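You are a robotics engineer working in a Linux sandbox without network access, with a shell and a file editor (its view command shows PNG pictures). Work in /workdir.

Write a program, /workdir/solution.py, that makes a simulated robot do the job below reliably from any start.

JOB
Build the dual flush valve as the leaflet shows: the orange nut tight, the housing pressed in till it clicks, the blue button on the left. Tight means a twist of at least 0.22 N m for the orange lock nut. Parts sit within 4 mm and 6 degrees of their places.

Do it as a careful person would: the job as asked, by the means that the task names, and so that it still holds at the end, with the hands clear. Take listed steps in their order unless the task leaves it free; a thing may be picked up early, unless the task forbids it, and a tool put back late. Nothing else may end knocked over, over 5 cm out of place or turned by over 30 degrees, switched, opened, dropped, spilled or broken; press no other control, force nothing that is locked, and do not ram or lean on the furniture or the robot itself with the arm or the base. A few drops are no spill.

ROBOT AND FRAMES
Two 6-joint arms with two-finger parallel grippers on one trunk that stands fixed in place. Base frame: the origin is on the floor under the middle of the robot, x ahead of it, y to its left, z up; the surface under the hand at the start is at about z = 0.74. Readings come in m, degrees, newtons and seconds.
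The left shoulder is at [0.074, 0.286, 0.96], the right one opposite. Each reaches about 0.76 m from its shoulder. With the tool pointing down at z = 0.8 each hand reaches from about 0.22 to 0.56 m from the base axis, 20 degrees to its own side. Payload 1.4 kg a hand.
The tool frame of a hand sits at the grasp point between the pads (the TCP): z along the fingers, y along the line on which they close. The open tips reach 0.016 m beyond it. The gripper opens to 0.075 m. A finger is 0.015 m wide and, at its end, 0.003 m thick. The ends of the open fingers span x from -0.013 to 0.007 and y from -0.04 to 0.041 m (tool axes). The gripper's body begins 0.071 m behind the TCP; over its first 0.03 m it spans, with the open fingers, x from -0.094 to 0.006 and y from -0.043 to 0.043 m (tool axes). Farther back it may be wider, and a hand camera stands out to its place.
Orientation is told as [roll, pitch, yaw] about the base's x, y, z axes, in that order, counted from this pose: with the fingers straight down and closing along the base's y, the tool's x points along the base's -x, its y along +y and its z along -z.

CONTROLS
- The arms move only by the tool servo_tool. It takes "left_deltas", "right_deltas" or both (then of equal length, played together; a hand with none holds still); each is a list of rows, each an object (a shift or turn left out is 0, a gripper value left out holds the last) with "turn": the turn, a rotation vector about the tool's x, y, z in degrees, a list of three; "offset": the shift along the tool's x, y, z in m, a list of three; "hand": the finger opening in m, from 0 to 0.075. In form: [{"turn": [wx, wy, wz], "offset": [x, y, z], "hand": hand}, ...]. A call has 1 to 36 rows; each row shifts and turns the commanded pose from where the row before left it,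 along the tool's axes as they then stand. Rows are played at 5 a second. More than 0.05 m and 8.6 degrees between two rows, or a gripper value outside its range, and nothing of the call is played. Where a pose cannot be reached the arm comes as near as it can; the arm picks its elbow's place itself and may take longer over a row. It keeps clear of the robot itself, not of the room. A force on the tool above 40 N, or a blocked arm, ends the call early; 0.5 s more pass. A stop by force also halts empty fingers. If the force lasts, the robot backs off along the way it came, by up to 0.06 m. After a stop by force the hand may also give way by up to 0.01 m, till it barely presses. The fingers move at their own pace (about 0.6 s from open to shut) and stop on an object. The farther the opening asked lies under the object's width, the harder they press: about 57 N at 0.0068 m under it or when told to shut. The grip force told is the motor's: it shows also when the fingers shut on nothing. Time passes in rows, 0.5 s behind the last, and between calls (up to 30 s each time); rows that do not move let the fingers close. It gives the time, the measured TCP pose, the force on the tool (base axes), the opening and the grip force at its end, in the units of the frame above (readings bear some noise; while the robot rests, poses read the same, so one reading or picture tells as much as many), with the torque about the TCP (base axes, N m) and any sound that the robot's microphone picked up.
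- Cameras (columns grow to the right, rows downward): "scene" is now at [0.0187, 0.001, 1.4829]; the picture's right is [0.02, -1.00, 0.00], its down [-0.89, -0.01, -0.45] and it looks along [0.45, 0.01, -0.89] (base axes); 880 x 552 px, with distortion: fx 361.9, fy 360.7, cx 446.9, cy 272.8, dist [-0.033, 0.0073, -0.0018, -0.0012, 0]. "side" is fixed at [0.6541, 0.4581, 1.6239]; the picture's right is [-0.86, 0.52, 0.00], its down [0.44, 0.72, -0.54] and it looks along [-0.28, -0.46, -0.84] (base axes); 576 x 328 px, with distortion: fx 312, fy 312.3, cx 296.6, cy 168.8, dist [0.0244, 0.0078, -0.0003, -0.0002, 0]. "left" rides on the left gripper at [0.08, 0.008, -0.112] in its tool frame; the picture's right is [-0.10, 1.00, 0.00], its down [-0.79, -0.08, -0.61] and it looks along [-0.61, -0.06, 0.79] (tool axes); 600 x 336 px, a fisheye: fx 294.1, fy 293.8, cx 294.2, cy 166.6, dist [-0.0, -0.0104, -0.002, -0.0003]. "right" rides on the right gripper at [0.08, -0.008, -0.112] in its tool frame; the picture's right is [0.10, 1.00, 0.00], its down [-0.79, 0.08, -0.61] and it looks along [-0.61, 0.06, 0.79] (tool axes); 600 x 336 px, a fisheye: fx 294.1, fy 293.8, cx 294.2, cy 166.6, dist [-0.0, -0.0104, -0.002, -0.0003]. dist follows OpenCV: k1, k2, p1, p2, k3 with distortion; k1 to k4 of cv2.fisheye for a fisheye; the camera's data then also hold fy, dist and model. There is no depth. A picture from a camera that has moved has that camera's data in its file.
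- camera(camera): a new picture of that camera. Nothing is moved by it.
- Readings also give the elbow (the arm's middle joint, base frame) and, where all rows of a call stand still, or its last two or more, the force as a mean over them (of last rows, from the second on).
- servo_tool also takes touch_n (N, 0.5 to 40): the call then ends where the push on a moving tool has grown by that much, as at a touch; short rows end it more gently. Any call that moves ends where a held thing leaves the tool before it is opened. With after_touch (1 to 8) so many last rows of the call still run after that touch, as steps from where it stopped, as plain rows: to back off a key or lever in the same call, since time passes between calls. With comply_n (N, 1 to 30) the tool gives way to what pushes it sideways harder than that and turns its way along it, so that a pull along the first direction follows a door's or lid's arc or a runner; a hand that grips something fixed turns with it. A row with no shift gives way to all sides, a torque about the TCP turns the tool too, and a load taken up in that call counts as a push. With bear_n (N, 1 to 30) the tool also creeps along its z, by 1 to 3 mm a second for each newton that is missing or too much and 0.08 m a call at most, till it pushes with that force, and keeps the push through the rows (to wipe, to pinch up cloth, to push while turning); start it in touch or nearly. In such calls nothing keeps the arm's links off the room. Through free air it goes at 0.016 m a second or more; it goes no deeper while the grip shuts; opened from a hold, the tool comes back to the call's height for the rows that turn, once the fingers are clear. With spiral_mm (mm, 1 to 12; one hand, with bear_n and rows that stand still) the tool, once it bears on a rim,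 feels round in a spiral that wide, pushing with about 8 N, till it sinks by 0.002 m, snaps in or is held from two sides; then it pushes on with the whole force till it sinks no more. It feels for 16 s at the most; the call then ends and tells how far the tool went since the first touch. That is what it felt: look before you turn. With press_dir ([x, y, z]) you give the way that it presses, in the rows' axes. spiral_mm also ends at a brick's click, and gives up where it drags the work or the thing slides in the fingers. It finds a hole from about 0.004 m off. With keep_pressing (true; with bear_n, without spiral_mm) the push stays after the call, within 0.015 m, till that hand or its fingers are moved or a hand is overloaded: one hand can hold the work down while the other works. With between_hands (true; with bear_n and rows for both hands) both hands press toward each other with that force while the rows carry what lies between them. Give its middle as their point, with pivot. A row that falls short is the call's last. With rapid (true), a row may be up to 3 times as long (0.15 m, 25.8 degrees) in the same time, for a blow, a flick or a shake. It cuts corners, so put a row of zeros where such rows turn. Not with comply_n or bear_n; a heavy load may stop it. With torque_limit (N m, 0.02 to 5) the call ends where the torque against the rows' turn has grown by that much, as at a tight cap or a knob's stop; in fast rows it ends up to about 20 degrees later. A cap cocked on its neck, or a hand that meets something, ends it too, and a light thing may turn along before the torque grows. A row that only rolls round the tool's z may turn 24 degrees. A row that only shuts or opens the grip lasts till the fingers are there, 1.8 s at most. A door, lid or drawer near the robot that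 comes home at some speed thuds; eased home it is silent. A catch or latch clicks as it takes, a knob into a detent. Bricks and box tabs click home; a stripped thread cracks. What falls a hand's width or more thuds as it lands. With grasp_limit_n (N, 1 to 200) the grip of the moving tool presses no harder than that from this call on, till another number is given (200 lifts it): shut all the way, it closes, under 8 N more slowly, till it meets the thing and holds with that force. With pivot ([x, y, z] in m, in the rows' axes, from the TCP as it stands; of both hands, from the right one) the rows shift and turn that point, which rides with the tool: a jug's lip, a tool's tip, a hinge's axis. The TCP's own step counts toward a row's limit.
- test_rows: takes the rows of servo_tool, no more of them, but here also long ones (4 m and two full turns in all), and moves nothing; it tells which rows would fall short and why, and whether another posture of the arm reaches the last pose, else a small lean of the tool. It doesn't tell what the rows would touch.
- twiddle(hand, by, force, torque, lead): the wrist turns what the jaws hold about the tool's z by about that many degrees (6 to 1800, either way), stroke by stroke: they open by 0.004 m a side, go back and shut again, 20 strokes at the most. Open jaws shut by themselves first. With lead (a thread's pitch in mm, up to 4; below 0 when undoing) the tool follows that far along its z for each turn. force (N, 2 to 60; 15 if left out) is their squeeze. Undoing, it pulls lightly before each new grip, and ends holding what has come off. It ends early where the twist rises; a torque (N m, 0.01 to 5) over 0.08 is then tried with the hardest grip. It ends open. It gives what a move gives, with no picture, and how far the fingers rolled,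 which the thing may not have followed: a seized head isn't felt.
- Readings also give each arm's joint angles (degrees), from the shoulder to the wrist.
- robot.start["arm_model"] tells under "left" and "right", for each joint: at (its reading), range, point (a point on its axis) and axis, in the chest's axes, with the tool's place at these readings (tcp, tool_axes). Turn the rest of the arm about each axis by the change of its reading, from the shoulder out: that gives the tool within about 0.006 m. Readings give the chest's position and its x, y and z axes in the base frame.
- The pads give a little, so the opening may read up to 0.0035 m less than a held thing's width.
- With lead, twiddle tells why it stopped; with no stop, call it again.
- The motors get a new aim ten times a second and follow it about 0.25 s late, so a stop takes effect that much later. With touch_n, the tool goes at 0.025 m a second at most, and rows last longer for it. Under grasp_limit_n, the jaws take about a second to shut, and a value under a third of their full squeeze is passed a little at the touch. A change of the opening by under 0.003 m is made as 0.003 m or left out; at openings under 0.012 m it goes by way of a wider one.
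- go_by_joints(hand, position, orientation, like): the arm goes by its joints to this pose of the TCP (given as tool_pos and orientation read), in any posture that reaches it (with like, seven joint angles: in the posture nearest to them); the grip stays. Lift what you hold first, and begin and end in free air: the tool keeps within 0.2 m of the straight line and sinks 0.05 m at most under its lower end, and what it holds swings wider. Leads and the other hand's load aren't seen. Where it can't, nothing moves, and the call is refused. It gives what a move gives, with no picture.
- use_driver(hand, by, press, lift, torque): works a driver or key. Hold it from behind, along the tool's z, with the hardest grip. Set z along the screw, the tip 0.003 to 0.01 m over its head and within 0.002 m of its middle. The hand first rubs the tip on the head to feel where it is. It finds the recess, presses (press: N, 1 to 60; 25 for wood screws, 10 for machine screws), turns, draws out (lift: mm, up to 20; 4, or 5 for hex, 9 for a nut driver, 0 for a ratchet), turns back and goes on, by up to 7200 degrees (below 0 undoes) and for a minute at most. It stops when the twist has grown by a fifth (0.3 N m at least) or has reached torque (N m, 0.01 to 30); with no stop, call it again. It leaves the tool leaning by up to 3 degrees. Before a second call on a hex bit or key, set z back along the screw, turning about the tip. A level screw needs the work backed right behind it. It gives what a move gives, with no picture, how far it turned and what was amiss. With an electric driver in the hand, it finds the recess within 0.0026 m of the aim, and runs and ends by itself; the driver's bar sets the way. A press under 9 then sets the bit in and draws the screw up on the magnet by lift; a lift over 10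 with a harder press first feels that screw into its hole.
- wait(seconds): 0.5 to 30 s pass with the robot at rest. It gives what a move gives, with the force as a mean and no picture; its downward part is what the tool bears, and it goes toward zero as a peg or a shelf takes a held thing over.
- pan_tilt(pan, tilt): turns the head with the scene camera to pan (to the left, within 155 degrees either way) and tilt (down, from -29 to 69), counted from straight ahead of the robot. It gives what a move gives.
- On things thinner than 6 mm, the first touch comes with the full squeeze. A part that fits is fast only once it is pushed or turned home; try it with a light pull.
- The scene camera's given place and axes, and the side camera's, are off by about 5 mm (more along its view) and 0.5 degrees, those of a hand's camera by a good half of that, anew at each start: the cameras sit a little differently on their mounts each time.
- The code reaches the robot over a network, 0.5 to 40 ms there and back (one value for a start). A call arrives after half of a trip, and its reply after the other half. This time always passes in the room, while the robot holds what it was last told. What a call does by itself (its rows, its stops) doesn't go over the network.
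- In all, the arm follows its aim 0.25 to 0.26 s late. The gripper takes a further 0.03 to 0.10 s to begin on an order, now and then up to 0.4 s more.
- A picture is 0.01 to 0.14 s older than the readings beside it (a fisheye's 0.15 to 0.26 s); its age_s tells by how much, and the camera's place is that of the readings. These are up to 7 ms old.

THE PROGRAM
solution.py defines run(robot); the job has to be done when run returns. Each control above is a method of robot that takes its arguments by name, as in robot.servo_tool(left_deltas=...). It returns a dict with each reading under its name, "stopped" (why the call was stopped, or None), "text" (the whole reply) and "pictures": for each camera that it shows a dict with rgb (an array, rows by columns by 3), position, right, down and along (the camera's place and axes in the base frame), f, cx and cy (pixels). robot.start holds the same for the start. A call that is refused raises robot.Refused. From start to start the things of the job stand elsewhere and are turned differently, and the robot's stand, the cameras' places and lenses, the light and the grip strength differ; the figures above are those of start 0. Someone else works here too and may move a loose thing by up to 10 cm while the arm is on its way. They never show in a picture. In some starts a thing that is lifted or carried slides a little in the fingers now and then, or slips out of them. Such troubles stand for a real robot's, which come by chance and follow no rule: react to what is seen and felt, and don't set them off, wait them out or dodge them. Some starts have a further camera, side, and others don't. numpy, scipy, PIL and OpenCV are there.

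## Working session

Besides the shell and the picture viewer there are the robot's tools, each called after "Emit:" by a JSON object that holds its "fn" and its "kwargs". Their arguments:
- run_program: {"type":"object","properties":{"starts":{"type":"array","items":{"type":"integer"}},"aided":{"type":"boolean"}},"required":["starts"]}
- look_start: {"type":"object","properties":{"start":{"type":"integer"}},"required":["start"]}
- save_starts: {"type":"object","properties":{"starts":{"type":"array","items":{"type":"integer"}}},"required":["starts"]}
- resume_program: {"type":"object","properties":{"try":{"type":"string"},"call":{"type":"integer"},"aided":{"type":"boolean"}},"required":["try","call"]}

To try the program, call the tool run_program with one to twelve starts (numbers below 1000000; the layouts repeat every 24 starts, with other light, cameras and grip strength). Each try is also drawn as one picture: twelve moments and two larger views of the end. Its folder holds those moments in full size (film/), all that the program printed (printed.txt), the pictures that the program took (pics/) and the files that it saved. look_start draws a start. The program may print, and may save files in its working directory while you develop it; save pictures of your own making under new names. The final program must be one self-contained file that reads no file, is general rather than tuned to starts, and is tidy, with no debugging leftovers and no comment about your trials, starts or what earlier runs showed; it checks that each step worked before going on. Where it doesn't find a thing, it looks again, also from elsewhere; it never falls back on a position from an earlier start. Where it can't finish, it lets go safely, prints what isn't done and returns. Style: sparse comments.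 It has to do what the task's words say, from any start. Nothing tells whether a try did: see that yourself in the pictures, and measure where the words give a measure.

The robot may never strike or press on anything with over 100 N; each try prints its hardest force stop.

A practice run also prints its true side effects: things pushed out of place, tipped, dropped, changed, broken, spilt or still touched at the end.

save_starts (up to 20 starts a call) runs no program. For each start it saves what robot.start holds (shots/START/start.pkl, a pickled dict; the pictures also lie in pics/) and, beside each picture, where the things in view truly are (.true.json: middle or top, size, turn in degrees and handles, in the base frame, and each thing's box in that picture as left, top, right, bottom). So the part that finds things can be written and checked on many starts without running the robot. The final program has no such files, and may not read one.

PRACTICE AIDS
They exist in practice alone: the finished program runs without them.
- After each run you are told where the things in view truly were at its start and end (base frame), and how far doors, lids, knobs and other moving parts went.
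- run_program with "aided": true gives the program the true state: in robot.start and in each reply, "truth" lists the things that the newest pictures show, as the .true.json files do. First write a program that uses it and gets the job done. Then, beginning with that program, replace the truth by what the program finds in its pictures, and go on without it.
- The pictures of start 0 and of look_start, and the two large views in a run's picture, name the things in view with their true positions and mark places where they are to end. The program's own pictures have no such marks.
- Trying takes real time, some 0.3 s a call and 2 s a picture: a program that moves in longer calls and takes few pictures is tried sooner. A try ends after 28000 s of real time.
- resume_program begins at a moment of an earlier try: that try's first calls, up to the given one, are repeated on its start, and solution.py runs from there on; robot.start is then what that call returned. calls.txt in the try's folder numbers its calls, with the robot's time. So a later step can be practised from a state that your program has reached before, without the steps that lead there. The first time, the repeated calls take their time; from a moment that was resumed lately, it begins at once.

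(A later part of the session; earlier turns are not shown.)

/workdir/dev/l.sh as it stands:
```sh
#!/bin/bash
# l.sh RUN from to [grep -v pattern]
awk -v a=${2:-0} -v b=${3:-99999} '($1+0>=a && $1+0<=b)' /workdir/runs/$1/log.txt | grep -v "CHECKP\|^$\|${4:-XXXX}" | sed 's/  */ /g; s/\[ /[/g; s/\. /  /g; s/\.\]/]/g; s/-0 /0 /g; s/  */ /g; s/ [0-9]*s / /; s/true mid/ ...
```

```bash
cd /workdir && n=$(grep "INSTALL button housing" runs/021_start5/log.txt | head -1 | awk '{print $1}'); dev/l.sh 021_start5 $((n-8)) $((n+85)) "search\|wide\|fit \|INSTALL\|FETCH\|ALIGN\|INSERT\|PRESENT\|PLUNGE" | cut -c1-140 | head -100
```

```text
 715 g [0.9 1 0.3 0 -0.2 0 ] [0.9 1 141.2 -0.2 0 180 ] F [3.7 2 0.3]
 717 settle 2 0.9 [0.6 0.6 0.3 0.1 -0.1 0.1]
 719 bridge 280/0.49/0.42 [0.6 0 141 -0.1 -0.2 -179.9] T [-1 -1 147] tilt 0 yaw 91.0 err [1.6 1 -0.5]
 719 left leg 68/0.50/0.30 [0 45.2 19 -0.2 0 30.3] T [-1 45 87] tilt 0 yaw -59.0 err [0.9 0.2 0 ]
 719 right leg 99/0.46/0.46 [-0.2 -45.2 19 0.1 -0.3 30 ] T [0 -45 87] tilt 1 yaw -59.0 err [-0.1 -0.5 0 ]
 719 RELEASE bridge
 719 LET_GO bridge 0.0490
 720 fingers right 50.0 -> 50.6 0.0
 721 g [-1.6 -1.2 0.1 -0.1 0.1 0 ] F [-11.4 -8.6 -3.2]
 723 bridge 356/0.46/0.41 [0.9 0 140.9 0.3 0.1 -179.4] T [0 -1 146] tilt 0 yaw 91.0 err [1 1 0.4]
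 723 DONE bridge [0.9 0 141 0.3 0.1 -179.4] off 1.0 T [0 -1 146] tilt 0 yaw 91.0 err [1 1 0.5] cpu 102 real 3151
 723 PICK button housing left [[0.28 -0.1 0.77] az -95 t 20] 0.0340
 727 button housing 136/0.46/0.41 [-188 -224.2 -9 0 0 173.9] T [-184 -228 3] tilt 3 yaw -95.0 err [-4 3.8 0 ]
 728 g [-0.3 -2.1 0.4 -0.6 -0.1 0 ] F [1.3 -0.5 3.1]
 729 button housing 147/0.43/0.33 [-188.8 -226.7 -9.2 0 0 173.4] T [-184 -228 3] tilt 3 yaw -95.0 err [-4.8 1.3 -0.2]
 730 g [2.3 -1.9 1.8 -0.5 -0.1 0.1] F [-2.9 6.6 2 ]
 731 button housing 147/0.44/0.39 [-188.7 -227.2 -9.5 0 0 173.7] T [-184 -228 3] tilt 3 yaw -95.0 err [-4.7 0.8 -0.5]
 736 settle 5 0.8 [0.6 -0.7 0.5 0.1 0.1 -0.2]
 737 fingers left 0.0 -> 33.8 40.4
 738 g [-2.3 4.9 -8.6 1.4 1 0.3] [-190.4 -221.6 91.8 0.9 -1.4 173.9] F [-0.9 0.4 -4.5]
 739 button housing 120/0.44/0.35 [-191.3 -220.9 91 0.4 -1.4 173.7] T [-187 -223 104] tilt 2 yaw -95.0 err [-4.2 1.8 -1 ]
 740 OBSERVE button housing 
 741 THREAD button housing 0.1520 0.1440
 743 button housing 252/0.42/0.36 [2.9 1.8 187.2 -1.2 -0.1 -179.3] T [2 0 199] tilt 2 yaw -88.0 err [0.6 1.8 0.2]
 743 bridge 282/0.41/0.41 [0.5 0.3 141 0.7 0.1 -179.4] T [0 -1 146] tilt 0 yaw 92.0 err [0.5 1.3 0.5]
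 744 g [-1.7 0.3 -1.6 0.3 0.4 0 ] [-0.8 0.6 169.4 0.4 -0.3 -179.4] F [0.2 0.2 3.6]
 746 button housing 250/0.45/0.38 [-1 2.4 169.7 0.1 -0.8 -179.5] T [-2 0 182] tilt 1 yaw -88.0 err [1.1 2.2 -0.3]
 746 bridge 274/0.43/0.43 [0.5 0.7 141 1 0 -179.3] T [0 -1 146] tilt 0 yaw 92.0 err [0.6 1.7 0.5]
 747 g [-0.4 -0.6 -1.4 0.4 0.3 -0.1] [0.9 -0.1 156.6 0.3 -0.4 -179.5] F [-1 -1.4 2.3]
 752 settle 5 0.9 [0.4 -0.2 1 -0.3 -0.3 -0.4]
 754 button housing 250/0.41/0.35 [0.8 1 158.1 -0.5 0.4 -179.7] T [0 -1 170] tilt 1 yaw -89.0 err [0.7 2.1 0.1]
 754 bridge 223/0.42/0.42 [0.5 0.6 140.9 1.1 0 -179.2] T [0 -1 146] tilt 0 yaw 92.0 err [0.6 1.6 0.4]
 760 settle 6 0.9 [0 0.4 0.4 -0.6 -0.5 -0.4]
 762 button housing 251/0.40/0.35 [0.4 0.7 156.2 -0.3 0.7 -179.7] T [0 0 169] tilt 1 yaw -89.0 err [0.3 0.8 -0.8]
 762 bridge 217/0.42/0.41 [0.5 0.7 140.9 1.2 0 -179.1] T [0 -1 146] tilt 0 yaw 92.0 err [0.6 1.7 0.4]
 764 settle 2 0.5 [0.3 0.1 0.8 -0.5 -0.6 -0.3]
 766 button housing 253/0.42/0.38 [0.7 0.9 157.2 -0.4 0.7 -179.3] T [0 1 170] tilt 1 yaw -88.0 err [0.6 0 -0.8]
 766 bridge 220/0.42/0.41 [0.5 0.5 140.9 1.3 0 -179 ] T [0 -1 146] tilt 0 yaw 92.0 err [0.7 1.5 0.4]
 772 settle 6 1.6 [0.6 -0.6 1.7 -0.9 -0.8 -0.8]
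 774 button housing 250/0.43/0.36 [1.6 2.8 159.7 -1 0.4 -179.9] T [1 1 171] tilt 1 yaw -89.0 err [0.4 1.9 0.7]
 774 bridge 249/0.46/0.45 [0.5 0.5 140.9 1.4 0.1 -179.1] T [0 -1 146] tilt 0 yaw 92.0 err [0.6 1.5 0.4]
 780 settle 6 3.9 [0.9 1.5 -0.5 -0.2 -0.2 1.7]
 782 button housing 250/0.40/0.34 [1.5 1.7 156.1 0 0.4 -177.4] T [1 1 168] tilt 1 yaw -86.0 err [0.5 0.8 0.1]
 782 bridge 209/0.47/0.46 [0.7 0.5 140.9 1.4 0.1 -179.2] T [0 -1 146] tilt 0 yaw 92.0 err [0.8 1.5 0.4]
 788 settle 6 2.1 [0.7 -0.2 -1.5 -0.7 -0.4 -0.8]
 790 button housing 250/0.41/0.36 [1.8 1.8 155.4 -0.4 0.7 -179.7] T [1 1 168] tilt 1 yaw -89.0 err [0.7 1 -0.6]
 790 bridge 203/0.45/0.45 [0.8 0.2 140.9 1.4 0 -179.1] T [0 -1 146] tilt 0 yaw 92.0 err [0.9 1.2 0.4]
 796 settle 6 1.3 [-0.1 0.6 -2 -0.7 0 0.7]
 796 aligned [0.6 0.4 3 -0.7 0 0.7]
 798 plunged [1.9 0 151.8 0.3 0.7 -178.3] F [-2.1 0.8 4.7]
 798 DRIVE button housing 0.1440 
 799 g [0.9 -1.2 4 -0.2 -0.4 0.2] [1.4 -1.1 152.3 -0.4 0.2 -179.3] F [9.1 -1 2.6] push 0
 800 g [0.9 -0.2 2.4 0.1 -0.4 -0.1] [1.5 0 151.2 -0.4 -0.1 -179.5] F [-3.4 0.9 3.7] push 3
 801 g [0.8 -0.2 3.1 0.1 -0.3 0 ] [1.3 -0.1 150.8 -0.3 -0.1 -179.5] F [0.2 0.5 9.1] push 6
 804 button housing 228/0.43/0.38 [1.4 2 151.9 -0.2 -0.3 -179.3] T [1 2 164] tilt 0 yaw -88.0 err [0.3 0 -0.1]
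 804 bridge 183/0.46/0.46 [1.6 0.5 140.9 1.4 0 -179.5] T [1 0 146] tilt 0 yaw 91.0 err [0.7 0.5 0.4]
 805 g [-3.5 0.9 -2.8 0.1 0.6 -0.3] [-1.6 1.4 157.2 0.6 -0.1 -179.8] F [-7.6 2.2 -3.3]
 807 button housing 250/0.40/0.34 [-2.4 2.6 157.1 0.6 -0.1 -179.9] T [-3 2 169] tilt 1 yaw -89.0 err [0.7 0.5 0.1]
 807 bridge 210/0.46/0.45 [0.9 0.3 140.9 1.4 -0.1 -179.4] T [0 0 146] tilt 0 yaw 91.0 err [1 0.3 0.4]
```

```bash
cd /workdir; wc -l src/*.py dev/*.py
```

```text
   141 src/a_geom.py
   314 src/b_vision.py
   128 src/c_shapes.py
   218 src/d_arm.py
   265 src/e_scene.py
   186 src/f_find.py
   198 src/g_plan.py
   166 src/h_eyes.py
   265 src/i_job.py
   167 src/j_run.py
    62 dev/base.py
     5 dev/build.py
    45 dev/campose.py
     4 dev/ck.py
   118 dev/debug.py
   112 dev/debug_old.py
    39 dev/dry.py
    60 dev/exp1.py
    15 dev/exp2.py
    30 dev/exp3.py
    23 dev/fake.py
    69 dev/fit_dims.py
    33 dev/fit_finger.py
    17 dev/kin0.py
    15 dev/lagplot.py
     3 dev/m1.py
     4 dev/m2.py
    16 dev/m3.py
    12 dev/m4.py
    14 dev/m5.py
    16 dev/mont.py
     8 dev/ov.py
    13 dev/plot.py
    43 dev/regress.py
    14 dev/regress2.py
     6 dev/regress3.py
    24 dev/replay.py
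    31 dev/rp.py
    10 dev/st.py
    23 dev/t1.py
    22 dev/t2.py
    27 dev/t3.py
    41 dev/vis.py
  3022 total
```

```bash
cd /workdir; cat src/i_job.py
```

```text
# ---------------------------------------------------------------- setting parts

LIGHT_PUSH = 6
RETRIES = np.array([(0, 0, 0), (0, 0, 0), (0.9, 0.5, 0), (-0.9, 0.5, 0), (0, -1, 0)]) * MM


class Fitter(Eyes):
    """Takes parts and puts them in their places."""

    def lose(self, part):
        if part.parent in self.arms:
            part.parent.held = None
        if part.pressed:
            part.attach(self.scene.outlet, part.pose)
        else:
            part.parent = None

    def fetch(self, part):
        scene = self.scene
        self.locate([part], part)
        if not part.parent:
            raise Trouble("it was not found")
        plan = plan_setting(scene, part) or plan_setting(scene, part, 1.0)
        if not plan and scene.threaded(part):
            plan = plan_grasp(scene, part, [part.pose], 10 * MM, 0.6)
        plan = plan or plan_grasp(scene, part, list(islice(berths(scene, part), 8)), HOVER, 1.0)
        if not plan:
            self.lose(part)
            raise Trouble("there is no way to grip it")
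        self.pick(part, *plan)

    def pick(self, part, arm, tool, width):
        hold, lift = inv(part.pose) @ tool, arm.headroom(tool, 110 * MM)
        top = apply(part.pose, part.shape.skin)[:, 2].max() - (tool @ CONTACT)[2, 3]
        arm.opening = min(width + TAKE_GAP, OPEN)
        self.go(arm, raised(tool, lift))
        for height in (min(top + 18 * MM, 50 * MM), 1.5 * MM, None):
            if self.look([arm], {part: lying_spread(part)}, [part]):
                self.lose(part)
                raise Trouble("it is not where it was")
            tool = steady(part, hold, tool)
            if height:
                arm.glide(raised(tool, height), HERE)
        arm.settle(tool @ CONTACT, CONTACT, within(1.2, 1.0, 2.5, 8 if part.symmetry == ROUND else 2.5))
        arm.set_fingers(0, 8, grasp_limit_n=part.squeeze)
        if not 0.6 * width < arm.width < width + 3 * MM:
            raise Trouble("the fingers missed it")
        arm.held = part
        part.attach(arm, part.pose)
        part.local[1, 3] -= (part.local @ pose((hold @ CONTACT)[:3, 3]))[1, 3]
        if not self.scene.threaded(part):
            arm.rise(lift)
        self.watch(part, [arm], True)

    def watch(self, part, arms, doubt=False):
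        """Looks at a held part and, with both cameras, at its guides."""
        arm = part.parent
        if arm.width < 5 * MM:
            raise Trouble("it has slipped out")
        free = {part: held_spread(part)}
        if len(arms) > 1:
            free.update({guide: seated_spread(guide) for guide in part.guides if not part.pressed})
        if part in self.look(arms, free, free if doubt else ()):
            raise Misfit("it cannot be made out in the fingers")

    def observe(self, part, tools):
        """Brings the other hand's camera to where it sees the part meet its guides."""
        scene, arm, observer = self.scene, part.parent, part.parent.other
        place = tools[0] @ part.local
        rim = part.shape.skin[part.shape.skin[:, 2] < 12 * MM]
        points = apply(place, np.vstack([rim, rim - 14 * MM * UP]))
        screens = [(gripper_solid(round(arm.width / MM)), inv(tools[0]))]
        screens += [(p.shape, inv(p.pose)) for p in self.parts if p.parent and p is not part and p not in part.guides]
        own = unit((place[:3, 3] - (tools[0] @ arm.mount)[:3, 3])[:2])

        def cost(eye, azimuth):
            hidden = np.any([s.hides(apply(t, eye), apply(t, points), MM) for s, t in screens], axis=0).mean()
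            ray = place[:3, 3] - eye
            return 3 * hidden + 3 * (heading(azimuth)[:2] @ own) ** 2 + 8 * np.linalg.norm(ray) + 2 * (unit(ray)[2] + 0.5) ** 2

        observer.opening = OPEN
        around, space = Space(scene, observer), Space(scene, observer)
        postures = [arm.q] + [q for q in (arm.solve(tool, 0) for tool in tools) if q is not None]
        around.rival = np.vstack([Space.outline(arm, q, OPEN) for q in postures])
        for distances in ((0.21, 0.25, 0.3), (0.35, 0.42)):
            for q in islice(viewpoint(around, place[:3, 3], distances, (45, 55, 65, 75), cost), 8):
                path = space.route(q)
                if path is not None:
                    return observer.follow(path)
        return self.park(observer)

    def present(self, part):
        """Carries the held part over its guides, and gives the turn of it that suits the arm."""
        arm, mouth = part.parent, self.scene.mouth(part)
        if self.scene.threaded(part):
            self.observe(part, [arm.pose, raised(arm.pose, part.bottom - part.level), raised(arm.pose, HOVER)])
            self.watch(part, self.arms, True)
            return max(spins(part, HERE), key=lambda spin: (mouth @ spin)[:3, 0] @ part.pose[:3, 0])
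        depth = part.entry - part.bottom - part.drop
        tool = plan_hold(Space(self.scene, arm, False), part, raised(mouth, -depth), depth + 20 * MM)
        if tool is None:
            raise Misfit("it cannot be set in as it is held")
        tools = [raised(tool, depth), tool, raised(tool, arm.headroom(tool, depth + HOVER))]
        spin = inv(mouth) @ tools[0] @ part.local
        self.go(arm, tools[2])
        self.observe(part, tools)
        return spin

    def align(self, part, track, gate):
        """Brings the part just over a gate, on the line along which the shoulder alone will lower it."""
        arm = part.parent
        weights = within(part.play, 2, 2, yaw_play(part))
        for looks in range(8):
            self.watch(part, self.arms, looks == 0)
            down = arm.jacobian(part.local[:3, 3])[:3, 1]
            weights[:2, 2] = -down[:2] / down[2] * weights[0, 0]
            goal = pose(down / down[2] * 5 * MM) @ track(gate)
            above = part.pose[2, 3] - goal[2, 3]
            if arm.miss(goal, part.local, weights) < 1 + 0.12 * looks:
                break
            if above > 6 * MM:
                arm.glide(raised(goal, 1 * MM if above < 22 * MM else 14 * MM), part.local)
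            if above < 22 * MM:
                arm.settle(goal, part.local, 1.25 * weights)

    def plunge(self, part, gate):
        """Lowers the part into a gate by the shoulder alone, so that no other joint jerks."""
        arm = part.parent
        for _ in range(2):
            sink = (part.level - gate + 4 * MM) / -arm.jacobian(part.local[:3, 3])[2, 1]
            if sink > 0.25 * DEG:
                aims = np.tile(arm.aim, (4, 1))
                aims[:, 1] = max(arm.aim[1], arm.q[1] + arm.lags[1, 1]) + np.linspace(0, sink, 4)
                arm.command(aims)

    def drive(self, part, track, floor, hardest):
        """Slides the part down its track to this height, pushing harder while it sticks."""
        arm, push, gained = part.parent, 0, 0
        for _ in range(30):
            before = part.level
            if before < floor + 0.5 * MM or push > hardest or "snap" in arm.heard:
                break
            step = 9 * MM if gained > 0.5 and not part.snug and before > floor + 11 * MM else 3.5 * MM
            arm.glide(track(before - step), part.local, 4 * MM, push, rest=2)
            gained = (before - part.level) / step
            push = push + 3 if gained < 0.35 else max(push - 3 * (gained > 0.9 and not part.snug), 0)
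        arm.relax()

    def thread(self, part, track, gate, floor):
        """Takes the part through a gate and on toward floor."""
        for offset in RETRIES:
            self.align(part, lambda level: pose(offset) @ track(level), gate)
            self.plunge(part, gate)
            self.drive(part, track, floor, LIGHT_PUSH)
            self.watch(part, self.arms, True)
            centred = np.linalg.norm((part.pose - self.scene.mouth(part))[:2, 3]) < 1.3 * MM
            if part.level < gate - (0.8 if part.snug and centred else 2.5) * MM:
                return
            part.parent.glide(track(gate + 8 * MM), part.local)
        raise Misfit("it does not go in")

    def press(self, part, track):
        """Sends a push fit home."""
        for hardest, slack in ((18, 1.3 * MM), (30, 3 * MM)):
            self.drive(part, track, part.bottom - 14 * MM, hardest)
            self.watch(part, self.arms, True)
            if "snap" in part.parent.heard or part.level < part.bottom + slack:
                part.pressed = True
                return
        raise Misfit("it does not go home")

    def centre(self, part, track):
        arm, weights = part.parent, within(1, 4, 1.5, 2 * yaw_play(part))
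        for _ in range(3):
            goal = track(part.level)
            if arm.miss(goal, part.local, weights) > 1:
                arm.glide(goal, part.local)
                arm.settle(goal, part.local, weights, 3)
                self.watch(part, self.arms)

    def insert(self, part):
        def track(level):
            return self.scene.course(part, level) @ spin

        spin = self.present(part)
        part.parent.heard = ""
        for gate, floor in zip(part.gates, np.r_[part.gates[1:] + 7 * MM, part.bottom + part.drop]):
            if part.level > gate - 1.5 * MM:
                self.thread(part, track, gate, floor)
            elif part.level > floor + 1.5 * MM and not part.snug:
                self.drive(part, track, floor, LIGHT_PUSH + 3)
        if part.snug and not part.pressed:
            self.press(part, track)
        if not part.drop:
            self.centre(part, track)

    def let_go(self, part, parent, lift):
        arm = part.parent
        space, width = Space(self.scene, arm, False), max(arm.width, part.grips[0][1] * MM)
        gaps = [gap for gap in (18 * MM, 12 * MM) if space.clearance(arm.q, width + gap, False) > 2 * MM]
        arm.held = None
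        part.attach(parent, part.pose)
        arm.set_fingers(width + max(gaps + [GIVE_GAP]))
        arm.rise(lift)

    def release(self, part):
        """Lets the part go on its guides, and looks how far down it has come to rest."""
        def trial(level):
            part.attach(scene.outlet, raised(seat, level - part.bottom))
            return trust(scene.fit(pictures, {part: seated_spread(part, 0.7)}), part) + 0.04 * (level == part.bottom), level

        scene = self.scene
        seat = scene.course(part, part.bottom)
        off = np.clip(gap(part.pose, seat)[:2], -2 * part.sway[0] * MM, 2 * part.sway[0] * MM)
        seat = upright(seat[:3, 3] + (*off, 0), yaw_of(part.pose))
        levels = np.arange(part.bottom, part.bottom + max(part.level - part.bottom + 1.5 * MM, MM), 4 * MM)
        self.let_go(part, scene.outlet, min(part.entry - part.bottom + HOVER, 100 * MM))
        pictures = self.shoot(self.arms)
        trial(max(map(trial, levels))[1])
        free = {part: seated_spread(part, 0.5), **{guide: seated_spread(guide) for guide in part.guides if part.drop}}
        if part in self.digest(pictures, free, free):
            self.lose(part)
        elif abs(part.level - part.bottom) < 2.2 * MM:
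            part.attach(scene.outlet, raised(part.pose, part.bottom - part.level))

    def set_aside(self, part):
        """Puts the held part down on a free spot of the board."""
        scene, arm = self.scene, part.parent
        arm.rise(HOVER)
        space = Space(scene, arm, False)
        tools = (plan_hold(space, part, place, HOVER) for place in berths(scene, part))
        tool = next((tool for tool in tools if tool is not None), None)
        if tool is None:
            tool = anyhow(space, part, free_spots(scene, part))
        place = tool @ part.local
        self.go(arm, raised(tool, HOVER))
        self.look([arm], {part: held_spread(part)}, [part])
        arm.glide(raised(place, 5 * MM), part.local)
        arm.settle(raised(place, 5 * MM), part.local, within(3, 2, 0.8, 5))
        self.drive(part, lambda level: raised(place, level + BOARD_Z - place[2, 3]), place[2, 3] - BOARD_Z - 2 * MM, 0)
        self.let_go(part, scene.board, 80 * MM)
        part.local = level(part.shape, part.local)


def anyhow(space, part, spots):
    """A plain pose of the tool that lays the part down, however it is held."""
    arm = space.arm
    for spot, tilt in product(spots, np.radians([20, 40, 0])):
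        turn = attitude(np.arctan2(spot[1] - 0.3 * SIDE[arm.hand], spot[0]), tilt)
        skin = apply(pose(r=turn) @ part.local, part.shape.skin)
        tool = pose(spot - (*skin[:, :2].mean(0), skin[:, 2].min()), turn)
        if fits(space, tool, arm.width, min(arm.width + GIVE_GAP, OPEN), HOVER, 0.6) is not None:
            return tool
    raise Trouble("there is no place to put it down")


def yaw_play(part):
    return 20 if part.symmetry == ROUND else np.degrees(part.play * MM / part.shape.skin[:, 1].max()) * 1.2


def steady(part, hold, tool):
    """The tool's pose for this hold on the part, leaving out any turn of a round part about its axis."""
    if part.symmetry != ROUND:
        return part.pose @ hold
    return part.pose @ upright((0, 0, 0), yaw_of(inv(part.pose) @ tool @ inv(hold))) @ hold
```

```bash
cd /workdir; cat src/j_run.py
```

```text
# ---------------------------------------------------------------- the job

NUT_WIDTH, PITCH, NUT_HOME = 57.4 * MM, 2 * MM, 23.9 * MM
TIGHT, ENOUGH = 0.42, 0.3
TWIST_PER_TURN = 0.04 / DEG


class Job(Fitter):
    def sweep(self, nut):
        """Arm, tilt and the first and last azimuth of the longest stroke with which the nut can be turned."""
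        plans, azimuths = [], np.radians(np.arange(150, -151, -10))
        for arm, tilt in product(self.arms, np.radians([40, 46, 52])):
            space, run = Space(self.scene, arm, False, {nut: None}), []
            for azimuth in azimuths:
                q = arm.solve(nut_hold(nut, azimuth, tilt), 2)
                free = q is not None and awkward(q) < 1.2 and min(space.clearance(q, w, False) for w in (NUT_WIDTH, OPEN)) > 1.5 * MM
                run = (run + [(azimuth, awkward(q))])[-13:] if free else []
                if len(run) > 3:
                    plans.append((np.mean(run, axis=0)[1] - 0.2 * len(run), arm, tilt, run[0][0], azimuth))
        if not plans:
            raise Trouble("there is no room to turn it")
        return min(plans, key=lambda plan: plan[0])[1:]

    def swing(self, nut, arm, tilt, azimuth):
        """Takes the open fingers round to this azimuth, measures the nut's height and puts them on it."""
        arm.opening = OPEN
        if np.linalg.norm(arm.pose[:3, 3] - nut.pose[:3, 3]) < 45 * MM:
            arm.glide(raised(arm.pose, 6 * MM), HERE, rest=0)
        else:
            self.go(arm, raised(nut_hold(nut, azimuth, tilt), arm.headroom(nut_hold(nut, azimuth, tilt), 100 * MM)))
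            self.look([arm])
        arm.glide(raised(nut_hold(nut, azimuth, tilt), 6 * MM) @ CONTACT, CONTACT)
        self.scene.loosen((0, 0), (0.3, 0.7))
        self.look([arm], {nut: spread(nut.pose, (0.2, 0.2, 1.0, 0, 0, 0), nut.pose[:3, 3])})
        arm.glide(nut_hold(nut, azimuth, tilt), HERE)
        arm.settle(nut_hold(nut, azimuth, tilt) @ CONTACT, CONTACT, within(2, 1.3, 3, 8), 4)

    def stroke(self, nut, arm, angle, squeeze, idle):
        """Turns the nut clockwise, near its end in small steps; gives the twists met beyond the idle ones."""
        arm.set_fingers(0, 8, grasp_limit_n=squeeze)
        if abs(arm.width - NUT_WIDTH) > 4 * MM:
            raise Trouble("the fingers missed it")
        frame, turned, twists = inv(arm.pose) @ nut.pose, 0, [0]
        while turned < angle - DEG and not is_tight(twists):
            near = nut.level < NUT_HOME + 1.8 * MM or twists[-1] > 0.15
            step = np.clip((TIGHT - twists[-1]) / TWIST_PER_TURN + DEG, 3 * DEG, 10 * DEG) if near else angle / 2
            turned = min(turned + step, angle)
            arm.glide(nut.pose @ upright((0, 0, 0), -turned), frame, push=2 if squeeze > 12 else 1, rest=2)
            twists.append(arm.torque[2] - np.median(idle or arm.torque[2]))
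            if twists[-1] < 0.12:
                idle.append(arm.torque[2])
        arm.relax()
        arm.set_fingers(OPEN, 5)
        nut.attach(self.scene.outlet, raised(nut.pose, -PITCH * turned / (2 * np.pi)))
        return twists

    def back_off(self, nut, arm, tilt, azimuth):
        """Turns a nut that binds a little way back."""
        self.swing(nut, arm, tilt, azimuth)
        arm.set_fingers(0, 8, grasp_limit_n=28)
        arm.glide(nut.pose @ upright((0, 0, 0), 35 * DEG), inv(arm.pose) @ nut.pose)
        arm.set_fingers(OPEN)

    def tighten(self, nut, _):
        arm, tilt, first, last = self.sweep(nut)
        idle, levels = [], []
        for _ in range(int(20 * 120 * DEG / (first - last)) + 15):
            self.swing(nut, arm, tilt, first)
            levels.append(nut.level)
            slow = len(levels) > 4 and levels[-5] - levels[-1] < PITCH * (first - last) / np.pi
            twists = self.stroke(nut, arm, first - last, 28 if slow or nut.level < NUT_HOME + 1.8 * MM else 14, idle)
            if is_tight(twists) and nut.level < NUT_HOME + 2.5 * MM:
                arm.rise(110 * MM)
                print("The nut is tight: %.2f N m beyond the idle twist." % max(twists))
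                return
            if is_tight(twists):
                self.back_off(nut, arm, tilt, last)
        raise Trouble("it does not get tight")

    def install(self, part, attempt):
        scene = self.scene
        allowed = min(2.4 + 0.3 * attempt, 3.6) * MM

        def seated():
            on_outlet = part.parent and part.parent is not scene.board and part.parent not in self.arms
            return on_outlet and scene.misplaced(part) < allowed and part.pressed == part.snug

        if not seated() and part.parent not in self.arms:
            self.locate([part], part)
            if not seated():
                self.fetch(part)
        if not seated():
            self.insert(part)
            self.release(part)
        if not seated():
            raise Trouble("it is not in its place")

    def recover(self, part, regrip):
        """Brings both hands into a clear state."""
        for arm in self.arms:
            if arm.held and arm.width < 5 * MM:
                self.lose(arm.held)
            if not arm.held:
                if arm.opening < 5 * MM:
                    arm.set_fingers(arm.width + TAKE_GAP)
                if arm.pose[2, 3] < BOARD_Z + 0.22:
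                    arm.rise(70 * MM)
        if regrip and part.parent in self.arms:
            if self.scene.threaded(part):
                self.release(part)
            else:
                self.set_aside(part)

    def persist(self, step, part, tries):
        for attempt in range(tries):
            try:
                return step(part, attempt)
            except Trouble as trouble:
                print("The %s: %s." % (part.name, trouble))
                regrip = isinstance(trouble, Misfit) or attempt % 3 == 2 or attempt == tries - 1
            for _ in range(3):
                with suppress(Trouble):
                    self.recover(part, regrip)
                    break
        raise Trouble("the %s could not be finished" % part.name)

    def build(self, todo):
        nut, _, _, bridge, housing, *buttons = self.parts[5:]
        for _ in range(3):
            with suppress(Trouble):
                self.calibrate()
                self.locate(self.parts)
                break
        for part in self.parts:
            self.persist(self.install, part, 9)
            if part is nut:
                self.persist(self.tighten, nut, 4)
            if part is housing:
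                bridge.attach(housing, raised(housing.pose, bridge.bottom - housing.bottom))
            if part in buttons:
                part.attach(housing, part.pose)
            todo.remove(part.name)
        todo.append("centring of the top")
        self.persist(self.install, housing, 5)
        todo.pop()


def nut_hold(nut, azimuth, tilt):
    """The tool's pose on the nut's rim, with the fingertips above the sockets."""
    return pose((*nut.pose[:2, 3], BOARD_Z + max(nut.level + 16 * MM, 46.5 * MM)), attitude(azimuth, tilt)) @ inv(CONTACT)


def is_tight(twists):
    return twists[-1] >= TIGHT or (len(twists) > 4 and min(twists[-4:]) > ENOUGH)


def run(robot):
    job = Job(robot)
    todo = [part.name for part in job.parts]
    try:
        job.build(todo)
        print("The valve is built.")
    except Trouble as trouble:
        print("Stopped: %s. Not done: %s." % (trouble, ", ".join(todo)))
    for arm in job.arms + job.arms:
        with suppress(Trouble):
            job.park(arm)
```

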